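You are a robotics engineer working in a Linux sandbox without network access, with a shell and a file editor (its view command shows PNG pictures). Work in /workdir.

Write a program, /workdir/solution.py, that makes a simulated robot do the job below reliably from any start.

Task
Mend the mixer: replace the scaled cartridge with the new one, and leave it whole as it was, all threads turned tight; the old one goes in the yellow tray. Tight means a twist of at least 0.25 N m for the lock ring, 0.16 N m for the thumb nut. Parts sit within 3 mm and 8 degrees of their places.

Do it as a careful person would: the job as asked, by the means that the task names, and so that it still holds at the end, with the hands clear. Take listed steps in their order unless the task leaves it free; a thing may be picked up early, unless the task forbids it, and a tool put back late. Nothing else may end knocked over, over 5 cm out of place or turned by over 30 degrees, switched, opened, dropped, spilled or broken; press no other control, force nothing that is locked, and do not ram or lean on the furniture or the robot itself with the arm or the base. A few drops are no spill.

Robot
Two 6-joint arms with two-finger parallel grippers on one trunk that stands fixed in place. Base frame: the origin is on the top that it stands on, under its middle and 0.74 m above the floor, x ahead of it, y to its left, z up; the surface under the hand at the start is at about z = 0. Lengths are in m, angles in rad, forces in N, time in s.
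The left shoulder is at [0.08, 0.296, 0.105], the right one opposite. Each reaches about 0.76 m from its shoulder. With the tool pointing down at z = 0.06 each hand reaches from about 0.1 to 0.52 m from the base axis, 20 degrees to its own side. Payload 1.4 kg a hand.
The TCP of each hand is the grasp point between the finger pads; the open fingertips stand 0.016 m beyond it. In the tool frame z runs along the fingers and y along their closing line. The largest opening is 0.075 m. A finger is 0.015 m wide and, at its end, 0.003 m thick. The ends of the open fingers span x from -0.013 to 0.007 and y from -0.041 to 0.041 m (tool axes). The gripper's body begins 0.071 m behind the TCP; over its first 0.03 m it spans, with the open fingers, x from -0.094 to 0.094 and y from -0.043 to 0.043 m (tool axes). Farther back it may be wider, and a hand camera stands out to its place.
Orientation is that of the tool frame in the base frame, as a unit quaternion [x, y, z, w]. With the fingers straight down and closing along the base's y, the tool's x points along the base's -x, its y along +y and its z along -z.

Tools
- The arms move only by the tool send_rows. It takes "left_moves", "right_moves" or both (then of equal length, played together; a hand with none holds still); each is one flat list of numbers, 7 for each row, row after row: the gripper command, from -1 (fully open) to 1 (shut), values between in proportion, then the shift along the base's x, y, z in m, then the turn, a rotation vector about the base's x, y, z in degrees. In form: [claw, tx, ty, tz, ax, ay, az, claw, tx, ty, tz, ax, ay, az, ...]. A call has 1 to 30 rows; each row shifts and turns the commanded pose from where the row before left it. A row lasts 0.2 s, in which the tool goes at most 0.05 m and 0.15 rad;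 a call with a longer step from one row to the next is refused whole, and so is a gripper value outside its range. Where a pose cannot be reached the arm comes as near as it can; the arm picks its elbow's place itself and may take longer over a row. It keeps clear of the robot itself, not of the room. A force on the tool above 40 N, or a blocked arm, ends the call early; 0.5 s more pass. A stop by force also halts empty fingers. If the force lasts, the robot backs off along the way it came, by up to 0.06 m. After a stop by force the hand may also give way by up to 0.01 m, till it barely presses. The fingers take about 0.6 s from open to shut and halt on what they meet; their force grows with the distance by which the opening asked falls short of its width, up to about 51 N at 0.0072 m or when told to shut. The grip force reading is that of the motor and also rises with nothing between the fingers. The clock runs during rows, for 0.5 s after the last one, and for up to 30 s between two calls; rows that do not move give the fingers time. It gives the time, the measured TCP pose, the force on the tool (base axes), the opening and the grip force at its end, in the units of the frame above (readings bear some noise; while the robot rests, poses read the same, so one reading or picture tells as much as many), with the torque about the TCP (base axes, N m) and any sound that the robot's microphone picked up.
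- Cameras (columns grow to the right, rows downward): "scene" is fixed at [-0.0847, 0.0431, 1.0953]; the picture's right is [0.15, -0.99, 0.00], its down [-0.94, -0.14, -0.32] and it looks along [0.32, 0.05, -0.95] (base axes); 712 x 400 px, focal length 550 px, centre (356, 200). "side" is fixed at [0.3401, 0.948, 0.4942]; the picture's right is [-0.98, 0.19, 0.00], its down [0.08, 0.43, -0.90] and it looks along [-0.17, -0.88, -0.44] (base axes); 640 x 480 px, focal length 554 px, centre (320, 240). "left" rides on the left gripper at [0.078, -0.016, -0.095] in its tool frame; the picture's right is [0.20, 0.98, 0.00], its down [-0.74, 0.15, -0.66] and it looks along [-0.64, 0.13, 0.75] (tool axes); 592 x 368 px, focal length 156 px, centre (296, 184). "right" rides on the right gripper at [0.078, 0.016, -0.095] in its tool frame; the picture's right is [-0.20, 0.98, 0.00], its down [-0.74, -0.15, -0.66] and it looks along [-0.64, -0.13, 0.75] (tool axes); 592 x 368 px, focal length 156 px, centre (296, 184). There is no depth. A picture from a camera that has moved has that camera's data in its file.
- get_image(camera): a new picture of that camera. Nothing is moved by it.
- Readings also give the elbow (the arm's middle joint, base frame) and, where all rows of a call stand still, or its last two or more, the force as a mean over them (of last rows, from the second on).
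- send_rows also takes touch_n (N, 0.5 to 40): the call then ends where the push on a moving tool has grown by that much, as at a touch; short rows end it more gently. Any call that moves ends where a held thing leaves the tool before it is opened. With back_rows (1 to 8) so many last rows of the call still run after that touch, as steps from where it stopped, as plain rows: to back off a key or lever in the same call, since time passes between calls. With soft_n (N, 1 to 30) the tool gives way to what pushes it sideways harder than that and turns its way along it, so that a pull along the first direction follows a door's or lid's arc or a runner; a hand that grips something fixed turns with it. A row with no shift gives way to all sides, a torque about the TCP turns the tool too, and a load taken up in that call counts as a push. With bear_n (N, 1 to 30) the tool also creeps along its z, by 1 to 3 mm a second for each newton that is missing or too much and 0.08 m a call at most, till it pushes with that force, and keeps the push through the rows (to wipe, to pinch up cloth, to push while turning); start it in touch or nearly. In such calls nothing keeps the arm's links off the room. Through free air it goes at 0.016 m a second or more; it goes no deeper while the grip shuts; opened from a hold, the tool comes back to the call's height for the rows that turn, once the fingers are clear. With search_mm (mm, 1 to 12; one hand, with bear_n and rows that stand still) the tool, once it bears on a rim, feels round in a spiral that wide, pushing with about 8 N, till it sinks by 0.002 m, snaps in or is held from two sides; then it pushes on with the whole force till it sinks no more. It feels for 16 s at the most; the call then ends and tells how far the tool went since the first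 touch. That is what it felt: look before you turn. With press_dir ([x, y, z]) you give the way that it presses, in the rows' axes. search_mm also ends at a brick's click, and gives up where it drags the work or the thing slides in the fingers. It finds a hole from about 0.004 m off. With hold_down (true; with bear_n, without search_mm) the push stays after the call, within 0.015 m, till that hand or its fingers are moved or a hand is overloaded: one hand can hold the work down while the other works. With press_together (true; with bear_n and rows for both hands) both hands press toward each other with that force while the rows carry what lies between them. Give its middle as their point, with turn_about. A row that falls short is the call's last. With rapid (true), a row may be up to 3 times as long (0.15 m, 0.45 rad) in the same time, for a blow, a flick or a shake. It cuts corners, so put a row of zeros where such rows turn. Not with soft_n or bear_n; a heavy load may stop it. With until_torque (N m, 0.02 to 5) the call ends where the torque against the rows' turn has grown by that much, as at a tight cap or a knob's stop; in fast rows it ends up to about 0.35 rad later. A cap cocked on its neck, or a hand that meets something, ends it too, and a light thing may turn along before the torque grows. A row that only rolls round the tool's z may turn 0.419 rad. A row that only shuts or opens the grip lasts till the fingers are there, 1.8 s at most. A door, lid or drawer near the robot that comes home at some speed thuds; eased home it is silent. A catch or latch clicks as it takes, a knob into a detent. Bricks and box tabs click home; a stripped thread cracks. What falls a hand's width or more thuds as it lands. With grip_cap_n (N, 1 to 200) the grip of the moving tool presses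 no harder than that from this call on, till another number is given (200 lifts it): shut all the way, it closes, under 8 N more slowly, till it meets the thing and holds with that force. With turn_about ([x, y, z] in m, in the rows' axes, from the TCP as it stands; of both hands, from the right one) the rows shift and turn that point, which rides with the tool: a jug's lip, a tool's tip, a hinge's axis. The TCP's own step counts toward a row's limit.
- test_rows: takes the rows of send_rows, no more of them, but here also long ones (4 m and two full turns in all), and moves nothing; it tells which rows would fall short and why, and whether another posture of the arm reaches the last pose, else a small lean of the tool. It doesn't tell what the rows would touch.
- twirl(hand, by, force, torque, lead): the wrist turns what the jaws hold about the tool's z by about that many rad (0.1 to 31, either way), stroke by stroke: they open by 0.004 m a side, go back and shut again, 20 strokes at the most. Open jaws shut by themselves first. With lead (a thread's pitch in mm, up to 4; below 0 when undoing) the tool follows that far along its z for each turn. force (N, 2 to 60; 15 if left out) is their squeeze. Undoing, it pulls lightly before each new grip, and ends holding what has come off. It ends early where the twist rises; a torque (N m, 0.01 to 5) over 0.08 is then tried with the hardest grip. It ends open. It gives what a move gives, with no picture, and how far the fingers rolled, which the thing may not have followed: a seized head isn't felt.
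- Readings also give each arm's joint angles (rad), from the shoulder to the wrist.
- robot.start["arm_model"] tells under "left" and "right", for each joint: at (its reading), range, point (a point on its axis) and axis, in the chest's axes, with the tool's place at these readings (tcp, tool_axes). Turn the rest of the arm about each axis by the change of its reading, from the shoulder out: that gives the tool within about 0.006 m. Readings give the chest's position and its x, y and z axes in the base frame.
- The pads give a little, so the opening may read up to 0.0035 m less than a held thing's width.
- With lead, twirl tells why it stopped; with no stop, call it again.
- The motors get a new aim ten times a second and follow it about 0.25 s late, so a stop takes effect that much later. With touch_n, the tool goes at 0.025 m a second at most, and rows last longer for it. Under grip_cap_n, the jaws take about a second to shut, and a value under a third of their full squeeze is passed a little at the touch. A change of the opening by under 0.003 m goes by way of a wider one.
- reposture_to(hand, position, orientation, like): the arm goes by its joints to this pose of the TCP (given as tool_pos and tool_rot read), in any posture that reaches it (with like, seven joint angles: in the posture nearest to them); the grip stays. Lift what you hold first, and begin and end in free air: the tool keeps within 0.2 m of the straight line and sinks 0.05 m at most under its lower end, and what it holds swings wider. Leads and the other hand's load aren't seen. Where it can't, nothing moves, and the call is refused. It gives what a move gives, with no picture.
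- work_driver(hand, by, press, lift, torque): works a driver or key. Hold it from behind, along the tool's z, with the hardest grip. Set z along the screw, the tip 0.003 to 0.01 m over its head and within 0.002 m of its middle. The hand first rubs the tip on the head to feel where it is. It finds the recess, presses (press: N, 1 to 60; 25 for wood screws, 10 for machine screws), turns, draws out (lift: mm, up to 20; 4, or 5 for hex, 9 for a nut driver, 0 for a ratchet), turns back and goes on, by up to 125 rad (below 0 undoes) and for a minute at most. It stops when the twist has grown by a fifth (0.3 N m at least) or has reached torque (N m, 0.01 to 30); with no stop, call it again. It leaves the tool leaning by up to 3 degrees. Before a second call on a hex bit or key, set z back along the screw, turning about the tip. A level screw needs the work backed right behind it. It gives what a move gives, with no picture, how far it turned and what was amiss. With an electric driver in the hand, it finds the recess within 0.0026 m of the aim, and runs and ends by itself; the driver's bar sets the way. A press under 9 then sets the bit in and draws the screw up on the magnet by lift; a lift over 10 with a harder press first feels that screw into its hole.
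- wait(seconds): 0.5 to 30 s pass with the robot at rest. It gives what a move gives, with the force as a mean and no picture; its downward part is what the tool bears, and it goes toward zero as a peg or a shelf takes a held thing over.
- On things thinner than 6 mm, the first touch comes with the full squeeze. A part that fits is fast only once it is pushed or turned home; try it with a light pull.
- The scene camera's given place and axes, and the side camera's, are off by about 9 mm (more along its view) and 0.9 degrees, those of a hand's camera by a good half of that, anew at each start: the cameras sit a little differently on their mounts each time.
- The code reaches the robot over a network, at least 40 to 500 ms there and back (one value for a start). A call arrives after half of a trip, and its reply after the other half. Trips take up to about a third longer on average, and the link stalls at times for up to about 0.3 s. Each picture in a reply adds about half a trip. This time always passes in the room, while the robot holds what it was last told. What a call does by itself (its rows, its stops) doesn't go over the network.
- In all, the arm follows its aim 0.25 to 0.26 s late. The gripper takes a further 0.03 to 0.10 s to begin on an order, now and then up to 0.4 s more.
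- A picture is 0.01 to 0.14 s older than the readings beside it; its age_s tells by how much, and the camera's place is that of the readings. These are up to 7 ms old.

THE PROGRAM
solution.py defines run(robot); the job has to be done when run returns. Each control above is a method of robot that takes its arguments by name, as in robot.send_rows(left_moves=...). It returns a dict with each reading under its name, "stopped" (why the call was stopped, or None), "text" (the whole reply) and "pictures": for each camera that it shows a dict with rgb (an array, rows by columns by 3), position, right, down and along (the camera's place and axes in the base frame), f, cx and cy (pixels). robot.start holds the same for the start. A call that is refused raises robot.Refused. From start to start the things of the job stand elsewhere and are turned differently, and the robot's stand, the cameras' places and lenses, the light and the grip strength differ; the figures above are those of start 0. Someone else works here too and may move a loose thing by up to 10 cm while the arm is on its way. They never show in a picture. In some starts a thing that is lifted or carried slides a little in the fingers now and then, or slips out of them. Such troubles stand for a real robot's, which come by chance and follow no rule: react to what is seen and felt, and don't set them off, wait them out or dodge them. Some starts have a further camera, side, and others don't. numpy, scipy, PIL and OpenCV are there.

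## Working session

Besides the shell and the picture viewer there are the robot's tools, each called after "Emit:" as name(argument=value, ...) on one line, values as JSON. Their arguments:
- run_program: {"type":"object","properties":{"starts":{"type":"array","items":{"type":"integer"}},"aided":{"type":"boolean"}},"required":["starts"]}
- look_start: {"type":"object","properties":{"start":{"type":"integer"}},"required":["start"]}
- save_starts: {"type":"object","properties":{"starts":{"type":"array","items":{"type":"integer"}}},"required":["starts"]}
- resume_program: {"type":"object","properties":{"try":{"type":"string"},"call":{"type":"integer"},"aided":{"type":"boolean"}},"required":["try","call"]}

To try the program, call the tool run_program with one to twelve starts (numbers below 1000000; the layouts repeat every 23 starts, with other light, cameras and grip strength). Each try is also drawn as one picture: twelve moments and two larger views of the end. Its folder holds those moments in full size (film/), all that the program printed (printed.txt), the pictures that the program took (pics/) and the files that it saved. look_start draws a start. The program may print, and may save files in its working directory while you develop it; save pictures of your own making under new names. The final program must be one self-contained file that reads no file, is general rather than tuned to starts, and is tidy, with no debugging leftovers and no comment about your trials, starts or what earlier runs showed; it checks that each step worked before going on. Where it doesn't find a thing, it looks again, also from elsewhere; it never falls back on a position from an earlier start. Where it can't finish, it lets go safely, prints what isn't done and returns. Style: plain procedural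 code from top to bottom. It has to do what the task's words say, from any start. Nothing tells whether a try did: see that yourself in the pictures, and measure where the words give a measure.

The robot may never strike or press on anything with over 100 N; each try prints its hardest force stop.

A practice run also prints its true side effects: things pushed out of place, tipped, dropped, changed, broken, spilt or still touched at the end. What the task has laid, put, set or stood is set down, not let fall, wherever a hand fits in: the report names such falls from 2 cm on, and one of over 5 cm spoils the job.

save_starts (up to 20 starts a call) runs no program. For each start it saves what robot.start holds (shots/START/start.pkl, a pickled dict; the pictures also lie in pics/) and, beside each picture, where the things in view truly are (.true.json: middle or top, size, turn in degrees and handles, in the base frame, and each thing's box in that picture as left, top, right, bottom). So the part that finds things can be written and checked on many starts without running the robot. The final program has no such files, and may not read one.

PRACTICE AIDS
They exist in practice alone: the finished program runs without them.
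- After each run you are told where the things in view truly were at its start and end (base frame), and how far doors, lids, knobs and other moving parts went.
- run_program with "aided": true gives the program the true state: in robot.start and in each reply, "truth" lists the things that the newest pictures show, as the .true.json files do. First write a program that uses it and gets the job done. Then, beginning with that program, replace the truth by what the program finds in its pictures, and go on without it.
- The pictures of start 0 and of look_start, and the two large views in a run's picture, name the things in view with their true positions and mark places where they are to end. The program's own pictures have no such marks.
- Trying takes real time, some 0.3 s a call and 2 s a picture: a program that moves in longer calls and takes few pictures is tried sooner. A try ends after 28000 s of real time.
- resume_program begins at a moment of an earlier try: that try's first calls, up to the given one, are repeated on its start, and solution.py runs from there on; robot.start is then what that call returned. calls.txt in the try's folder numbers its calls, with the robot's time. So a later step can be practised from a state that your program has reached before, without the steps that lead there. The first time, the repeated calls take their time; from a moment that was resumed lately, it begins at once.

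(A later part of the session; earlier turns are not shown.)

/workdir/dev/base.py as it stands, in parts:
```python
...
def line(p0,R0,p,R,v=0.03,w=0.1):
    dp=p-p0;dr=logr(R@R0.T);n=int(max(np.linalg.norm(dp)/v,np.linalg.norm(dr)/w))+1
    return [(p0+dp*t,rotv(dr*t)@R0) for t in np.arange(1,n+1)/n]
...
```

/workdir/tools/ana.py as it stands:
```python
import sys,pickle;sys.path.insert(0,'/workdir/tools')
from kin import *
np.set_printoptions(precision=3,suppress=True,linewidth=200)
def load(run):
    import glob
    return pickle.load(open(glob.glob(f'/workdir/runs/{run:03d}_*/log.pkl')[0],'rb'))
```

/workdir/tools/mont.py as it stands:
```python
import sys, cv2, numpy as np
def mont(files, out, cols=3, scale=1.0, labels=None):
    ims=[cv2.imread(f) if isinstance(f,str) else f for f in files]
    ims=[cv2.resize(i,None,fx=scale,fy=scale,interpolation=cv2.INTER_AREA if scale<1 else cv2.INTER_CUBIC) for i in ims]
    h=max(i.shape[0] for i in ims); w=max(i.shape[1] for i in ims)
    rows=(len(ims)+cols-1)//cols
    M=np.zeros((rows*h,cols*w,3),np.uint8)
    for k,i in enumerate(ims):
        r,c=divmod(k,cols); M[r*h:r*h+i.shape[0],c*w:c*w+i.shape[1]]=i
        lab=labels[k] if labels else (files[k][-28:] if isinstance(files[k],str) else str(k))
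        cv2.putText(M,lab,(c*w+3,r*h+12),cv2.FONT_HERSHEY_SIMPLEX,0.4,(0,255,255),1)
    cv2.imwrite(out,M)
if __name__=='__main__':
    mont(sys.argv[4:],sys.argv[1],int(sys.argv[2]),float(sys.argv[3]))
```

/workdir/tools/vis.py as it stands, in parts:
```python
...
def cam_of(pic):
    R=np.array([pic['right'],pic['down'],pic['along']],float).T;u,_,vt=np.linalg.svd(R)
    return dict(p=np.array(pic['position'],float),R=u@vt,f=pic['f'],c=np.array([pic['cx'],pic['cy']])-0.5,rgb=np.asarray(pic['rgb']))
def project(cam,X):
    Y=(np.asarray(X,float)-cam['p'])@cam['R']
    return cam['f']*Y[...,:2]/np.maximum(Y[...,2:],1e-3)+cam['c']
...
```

View /workdir/v/a.png

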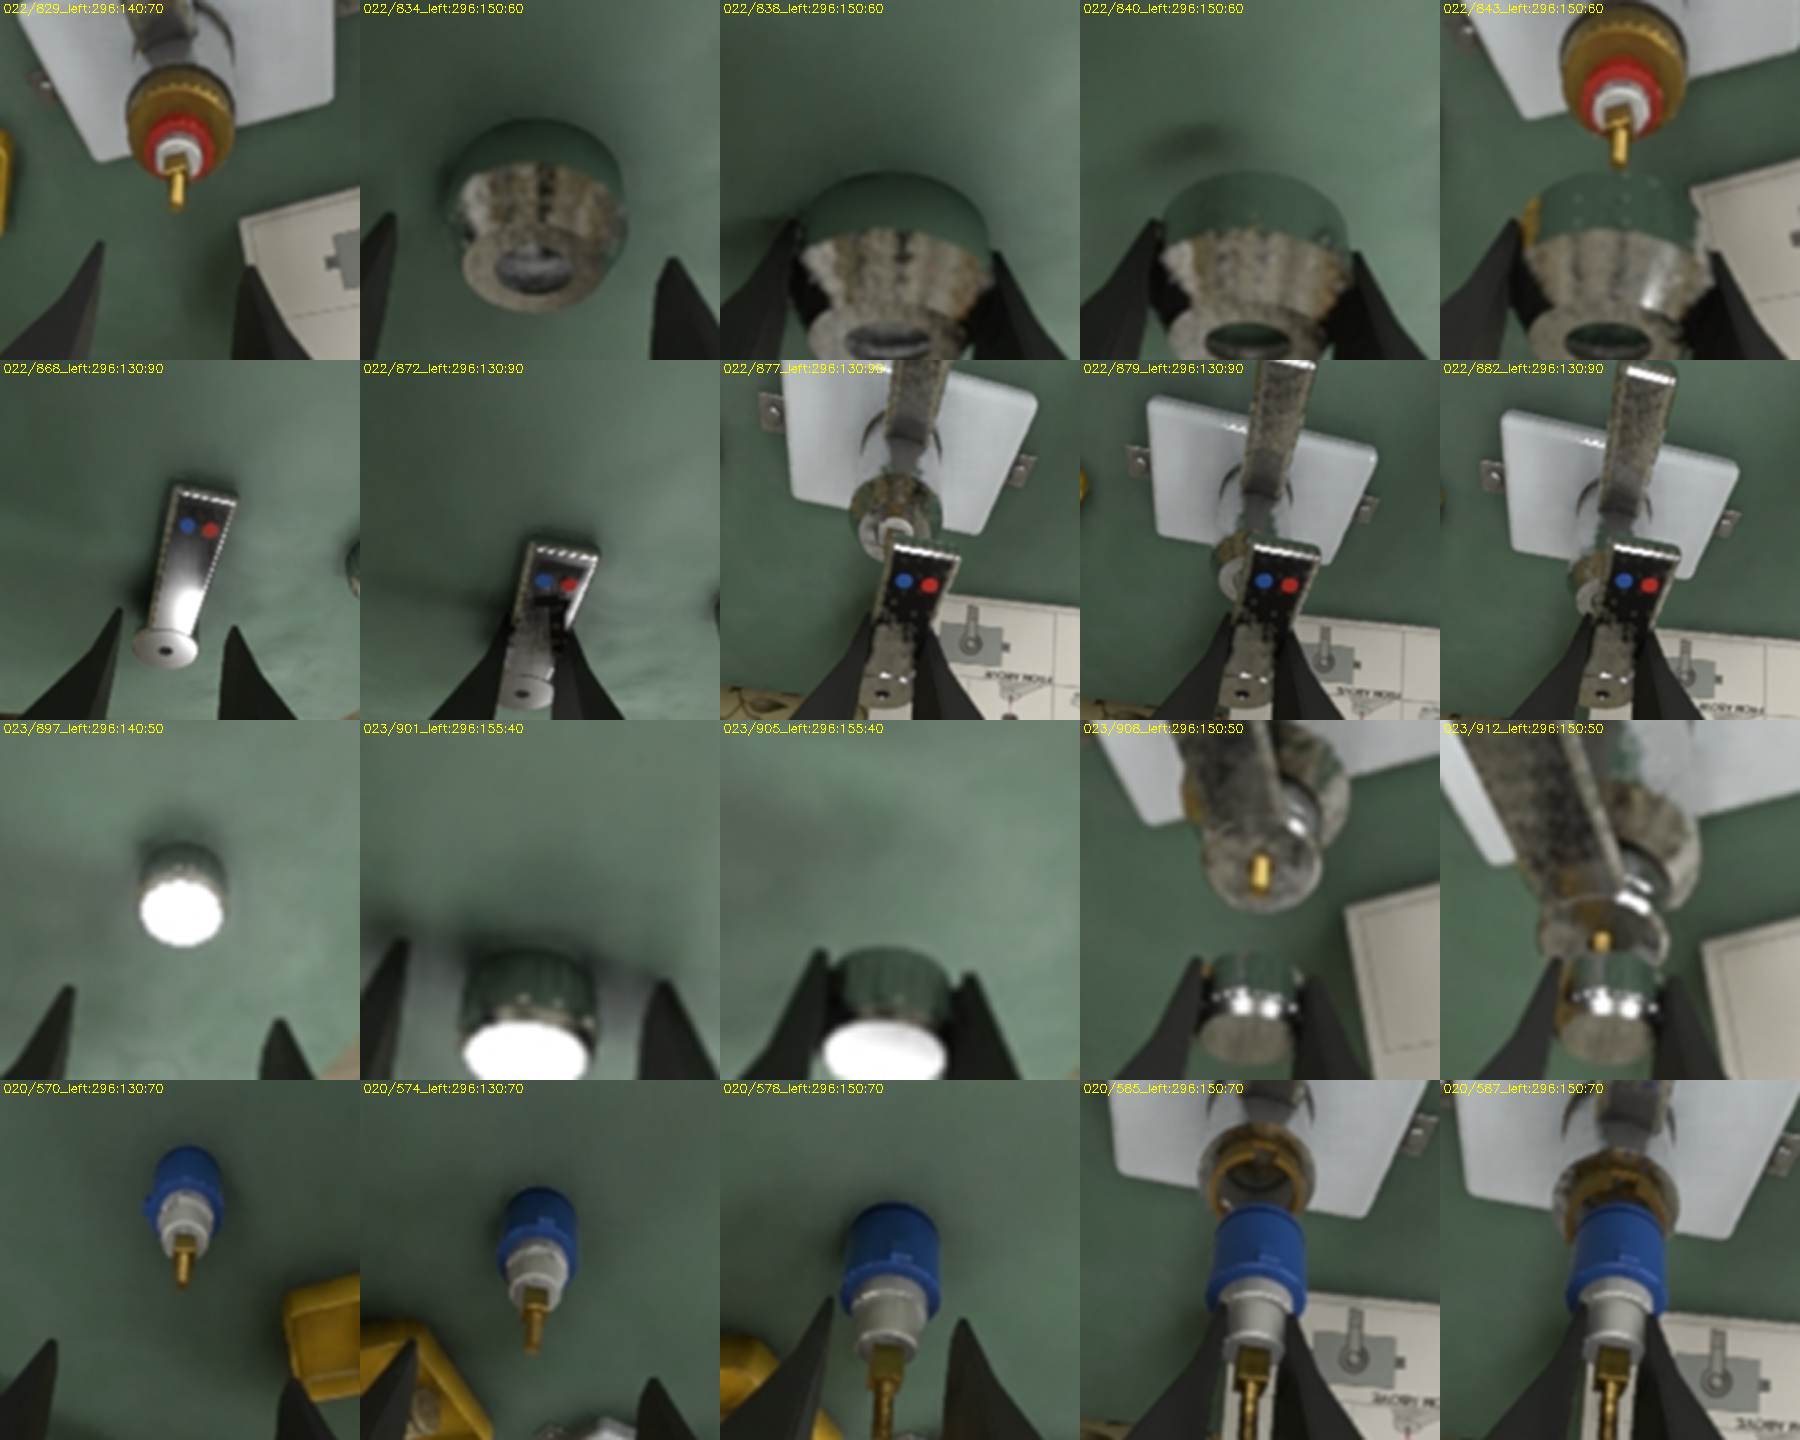

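```bash
cd /workdir && python3 - <<'E'
import pickle,json,glob,numpy as np
for s in range(23):
    d=pickle.load(open(f'shots/{s}/start.pkl','rb'));T={}
    for f in glob.glob(f'shots/{s}/pics/*.true.json'):
        j=json.load(open(f));j=j if isinstance(j,list) else j.get('things',j)
        for t in j:T[t['name']]=t
    m=np.array(T['cover dome']['centre'])
    print(s,'L',np.round(d['left_tool_pos'],3),'rel',np.round((np.array(d['left_tool_pos'])-m)[:2],3),'R',np.round(d['right_tool_pos'],3),T['mixer handle']['yaw'],list(d['pictures']),np.round(d['pictures']['scene']['position'],2),np.round(d['pictures']['scene']['f']),np.round(d['pictures']['left']['f']))
E
python3 - <<'E'
import sys;sys.path.insert(0,'/workdir/tools')
from mont import *
import pickle
T=[np.ascontiguousarray(pickle.load(open(f'/workdir/shots/{s}/start.pkl','rb'))['pictures']['scene']['rgb'][:,:,::-1]) for s in(1,2,3,5,7,9,12,15,21)]
mont(T,'/workdir/v/a.png',3,.8,[str(s) for s in(1,2,3,5,7,9,12,15,21)])
E
```

```text
0 L [0.387 0.221 0.127] rel [0.147 0.021] R [ 0.398 -0.294  0.125] -90.0 ['scene', 'right', 'left', 'side'] [-0.08  0.04  1.1 ] 550.0 156.0
1 L [0.397 0.294 0.118] rel [0.057 0.144] R [ 0.397 -0.294  0.126] -90.0 ['scene', 'right', 'left', 'side'] [0.49 0.04 1.19] 550.0 156.0
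2 L [0.398 0.294 0.128] rel [0.058 0.044] R [ 0.398 -0.294  0.126] -103.0 ['scene', 'right', 'left', 'side'] [ 0.06 -0.05  1.22] 464.0 156.0
3 L [0.306 0.294 0.127] rel [0.016 0.144] R [ 0.398 -0.295  0.124] -90.0 ['scene', 'right', 'left', 'side'] [-0.15  0.03  1.14] 550.0 156.0
4 L [0.397 0.296 0.129] rel [0.057 0.046] R [ 0.398 -0.293  0.13 ] -103.0 ['scene', 'right', 'left', 'side'] [0.35 0.04 1.24] 532.0 156.0
5 L [0.398 0.294 0.106] rel [0.108 0.144] R [ 0.397 -0.294  0.126] -90.0 ['scene', 'right', 'left', 'side'] [ 0.06 -0.21  1.08] 394.0 156.0
6 L [0.394 0.294 0.118] rel [0.104 0.144] R [ 0.398 -0.294  0.125] -90.0 ['scene', 'right', 'left', 'side'] [-0.25 -0.01  1.41] 550.0 156.0
7 L [0.398 0.294 0.117] rel [0.108 0.094] R [ 0.398 -0.294  0.125] -90.0 ['scene', 'right', 'left', 'side'] [-0.15  0.26  1.17] 550.0 156.0
8 L [0.388 0.22  0.126] rel [0.048 0.02 ] R [ 0.397 -0.295  0.125] -90.0 ['scene', 'right', 'left', 'side'] [ 0.08 -0.14  1.14] 462.0 156.0
9 L [0.398 0.294 0.118] rel [0.058 0.144] R [ 0.398 -0.296  0.125] -90.0 ['scene', 'right', 'left', 'side'] [-0.19  0.28  1.16] 550.0 156.0
10 L [0.397 0.294 0.13 ] rel [0.107 0.093] R [ 0.396 -0.294  0.128] -90.0 ['scene', 'right', 'left', 'side'] [-0.03  0.2   1.16] 466.0 156.0
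11 L [0.306 0.295 0.118] rel [-0.034  0.145] R [ 0.397 -0.294  0.125] -90.0 ['scene', 'right', 'left', 'side'] [-0.28  0.39  1.49] 550.0 156.0
12 L [0.398 0.294 0.12 ] rel [0.058 0.144] R [ 0.397 -0.294  0.126] -90.0 ['scene', 'right', 'left', 'side'] [0.02 0.29 1.12] 550.0 156.0
13 L [0.305 0.294 0.119] rel [-0.035  0.144] R [ 0.397 -0.294  0.125] -90.0 ['scene', 'right', 'left', 'side'] [-0.26  0.26  1.5 ] 550.0 156.0
14 L [0.398 0.294 0.133] rel [0.058 0.144] R [ 0.397 -0.294  0.126] -90.0 ['scene', 'right', 'left', 'side'] [0.14 0.33 1.23] 445.0 156.0
15 L [0.397 0.295 0.118] rel [0.057 0.145] R [ 0.398 -0.295  0.125] -90.0 ['scene', 'right', 'left', 'side'] [-0.03  0.11  1.17] 514.0 156.0
16 L [0.397 0.294 0.118] rel [0.057 0.144] R [ 0.398 -0.294  0.125] -90.0 ['scene', 'right', 'left', 'side'] [0.12 0.09 1.2 ] 449.0 156.0
17 L [0.397 0.294 0.114] rel [0.057 0.144] R [ 0.399 -0.294  0.124] -90.0 ['scene', 'right', 'left', 'side'] [0.34 0.11 1.16] 485.0 156.0
18 L [0.397 0.294 0.116] rel [0.057 0.144] R [ 0.399 -0.295  0.124] -90.0 ['scene', 'right', 'left', 'side'] [-0.05  0.23  1.14] 550.0 156.0
19 L [0.397 0.294 0.118] rel [0.057 0.144] R [ 0.398 -0.295  0.125] -90.0 ['scene', 'right', 'left', 'side'] [-0.14  0.13  1.09] 550.0 156.0
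20 L [0.397 0.294 0.117] rel [0.057 0.144] R [ 0.398 -0.295  0.125] -90.0 ['scene', 'right', 'left', 'side'] [0.35 0.19 1.15] 401.0 156.0
21 L [0.306 0.295 0.128] rel [0.066 0.195] R [ 0.398 -0.294  0.125] -90.0 ['scene', 'right', 'left', 'side'] [-0.14  0.05  1.16] 550.0 156.0
22 L [0.306 0.294 0.136] rel [0.066 0.194] R [ 0.398 -0.294  0.125] -90.0 ['scene', 'right', 'left', 'side'] [0.1  0.04 1.14] 411.0 156.0
```

View /workdir/v/a.png

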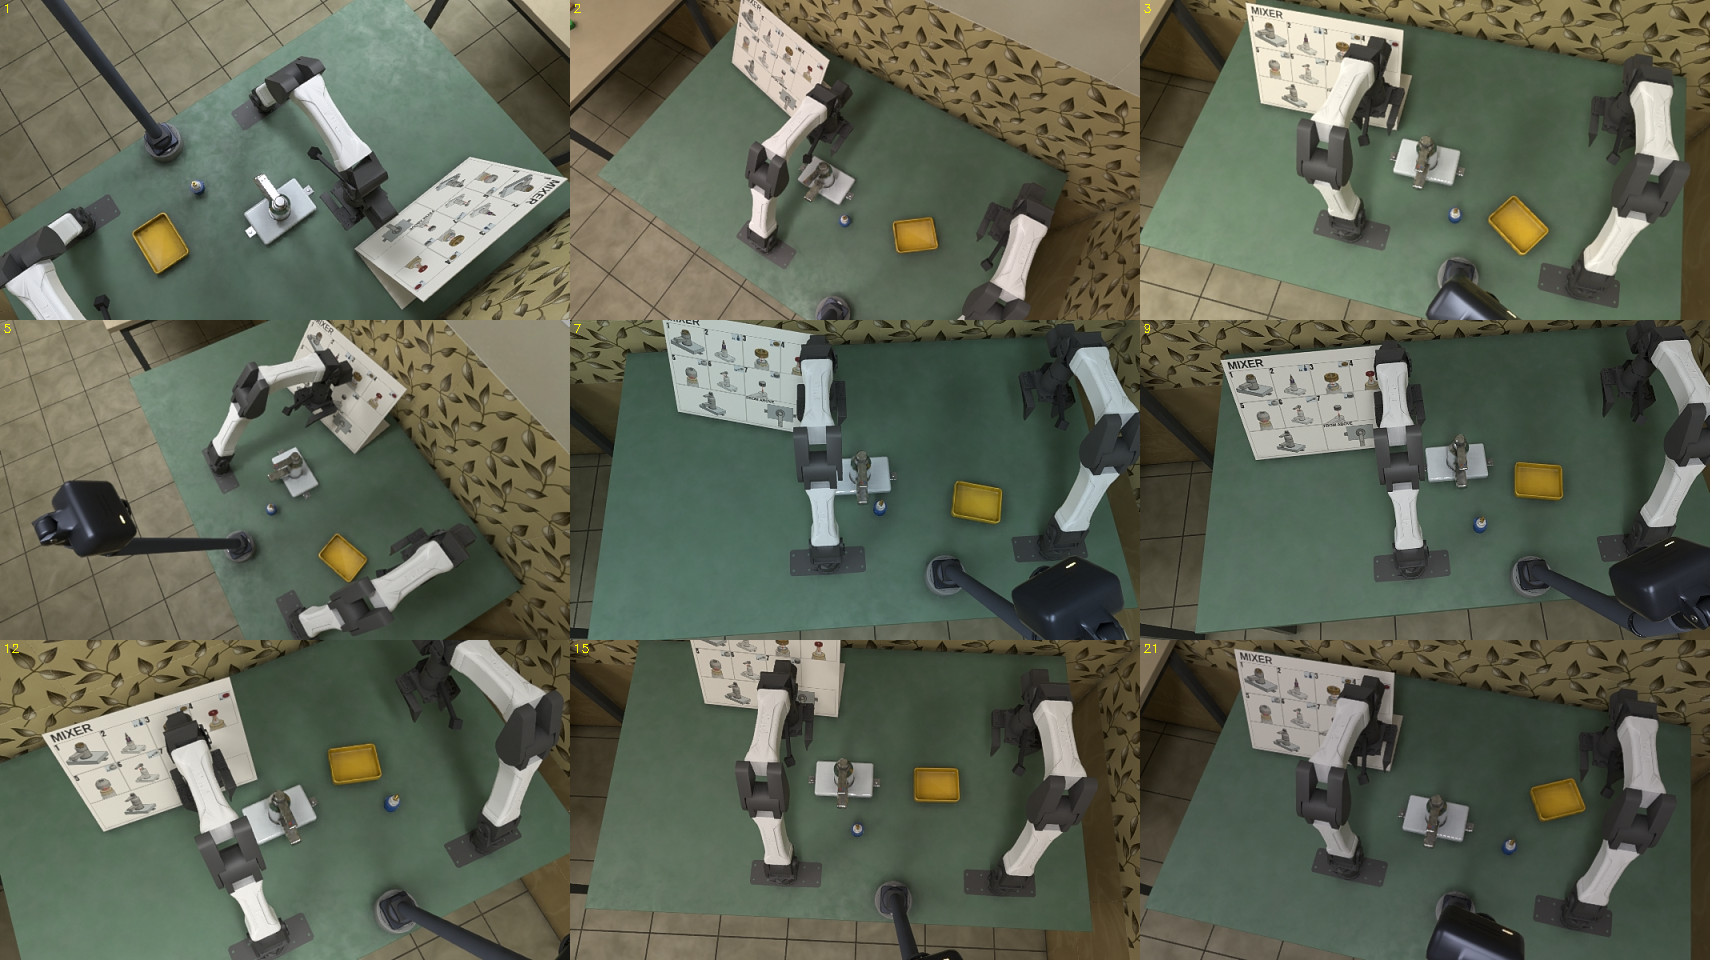

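```bash
cd /workdir && python3 - <<'E'
import pickle,json,glob,numpy as np,cv2,sys
sys.path.insert(0,'tools')
from V import *
acc=[]
for s in range(23):
    d=pickle.load(open(f'shots/{s}/start.pkl','rb'));T={}
    for f in glob.glob(f'shots/{s}/pics/*.true.json'):
        j=json.load(open(f));j=j if isinstance(j,list) else j.get('things',j)
        for t in j:T[t['name']]=t
    l=T['leaflet'];m=np.array(T['cover dome']['centre'][:2]);a=np.radians(l['yaw']);u=np.array([np.cos(a),np.sin(a)]);v=np.array([-u[1],u[0]])
    P=np.array([np.array(l['centre'][:2])+u*i*l['size'][0]/2+v*j*l['size'][1]/2 for i in np.linspace(-1,1,21) for j in(-1,0,1)])
    c=np.array(T['new cartridge']['centre'][:2])
    if s==0:print(l)
    print(s,'foot: min r %.2f'%np.linalg.norm(P-[.06,.3],axis=1).min(),'to mixer %.2f'%np.linalg.norm(P-m,axis=1).min(),'max az %d'%np.degrees(np.arctan2(P[:,1]-.3,P[:,0]-.06)).max(),'cart-mixer',np.round(c-m,2),'cart-tray %.2f'%np.linalg.norm(c-T['scrap tray']['centre'][:2]),'cart-pole %.2f'%np.linalg.norm(c),end=' || ' if s%2==0 else '\n')
    cam=cam_of(d['pictures']['scene']);x,y=np.meshgrid(np.arange(.9,-.3,-.004),np.arange(.95,-.65,-.004),indexing='ij')
    uv=project(cam,np.stack([x,y,0*x],-1)).astype(np.float32);im=cv2.remap(cam['rgb'],uv[...,0],uv[...,1],cv2.INTER_LINEAR)
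    im=np.ascontiguousarray(im[:,:,::-1])
    for gx in np.arange(-.2,.9,.1):cv2.line(im,(0,int((.9-gx)/.004)),(8,int((.9-gx)/.004)),(0,255,255))
    cv2.drawMarker(im,(int(.65/.004),int(.84/.004)),(0,0,255));cv2.circle(im,(int(.65/.004),int(.84/.004)),75,(0,255,255))
    acc.append(im)
mont([acc[i] for i in(0,2,3,5,6,8,11,13,14,19,21,22)],'v/a.png',4,1,[str(i) for i in(0,2,3,5,6,8,11,13,14,19,21,22)])
E
```

```text
{'name': 'leaflet', 'centre': [0.476, 0.382, 0.133], 'size': [0.42, 0.193, 0.265], 'yaw': -74.0, 'tilt': 0, 'foot_top_z': [0.0, 0.265], 'box': [222, 139, 592, 368]}
0 foot: min r 0.33 to mixer 0.18 max az 44 cart-mixer [-0.1  -0.13] cart-tray 0.22 cart-pole 0.15 || 1 foot: min r 0.48 to mixer 0.22 max az 38 cart-mixer [-0.18 -0.14] cart-tray 0.17 cart-pole 0.16
2 foot: min r 0.42 to mixer 0.22 max az 47 cart-mixer [-0.09 -0.13] cart-tray 0.23 cart-pole 0.28 || 3 foot: min r 0.31 to mixer 0.14 max az 51 cart-mixer [-0.13 -0.11] cart-tray 0.17 cart-pole 0.16
4 foot: min r 0.47 to mixer 0.22 max az 43 cart-mixer [-0.07 -0.09] cart-tray 0.12 cart-pole 0.31 || 5 foot: min r 0.42 to mixer 0.22 max az 30 cart-mixer [-0.14 -0.09] cart-tray 0.29 cart-pole 0.17
6 foot: min r 0.36 to mixer 0.19 max az 44 cart-mixer [-0.13 -0.03] cart-tray 0.20 cart-pole 0.20 || 7 foot: min r 0.37 to mixer 0.18 max az 42 cart-mixer [-0.1  -0.05] cart-tray 0.27 cart-pole 0.24
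8 foot: min r 0.40 to mixer 0.12 max az 41 cart-mixer [-0.04 -0.27] cart-tray 0.18 cart-pole 0.31 || 9 foot: min r 0.36 to mixer 0.17 max az 51 cart-mixer [-0.19 -0.04] cart-tray 0.21 cart-pole 0.19
10 foot: min r 0.45 to mixer 0.22 max az 33 cart-mixer [-0.14 -0.18] cart-tray 0.20 cart-pole 0.16 || 11 foot: min r 0.29 to mixer 0.21 max az 50 cart-mixer [-0.07 -0.13] cart-tray 0.11 cart-pole 0.27
12 foot: min r 0.41 to mixer 0.12 max az 33 cart-mixer [-0.1  -0.28] cart-tray 0.15 cart-pole 0.28 || 13 foot: min r 0.33 to mixer 0.20 max az 52 cart-mixer [-0.12 -0.07] cart-tray 0.18 cart-pole 0.24
14 foot: min r 0.34 to mixer 0.19 max az 44 cart-mixer [-0.14 -0.04] cart-tray 0.19 cart-pole 0.23 || 15 foot: min r 0.49 to mixer 0.21 max az 30 cart-mixer [-0.15 -0.05] cart-tray 0.27 cart-pole 0.22
16 foot: min r 0.50 to mixer 0.23 max az 34 cart-mixer [-0.12 -0.1 ] cart-tray 0.18 cart-pole 0.23 || 17 foot: min r 0.48 to mixer 0.21 max az 30 cart-mixer [-0.1  -0.03] cart-tray 0.30 cart-pole 0.27
18 foot: min r 0.41 to mixer 0.13 max az 30 cart-mixer [-0.11 -0.09] cart-tray 0.22 cart-pole 0.24 || 19 foot: min r 0.46 to mixer 0.21 max az 35 cart-mixer [-0.15 -0.16] cart-tray 0.17 cart-pole 0.19
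20 foot: min r 0.42 to mixer 0.15 max az 34 cart-mixer [-0.15 -0.21] cart-tray 0.17 cart-pole 0.20 || 21 foot: min r 0.30 to mixer 0.20 max az 53 cart-mixer [-0.04 -0.21] cart-tray 0.20 cart-pole 0.23
22 foot: min r 0.27 to mixer 0.17 max az 56 cart-mixer [-0.01 -0.18] cart-tray 0.14 cart-pole 0.25 || 
```

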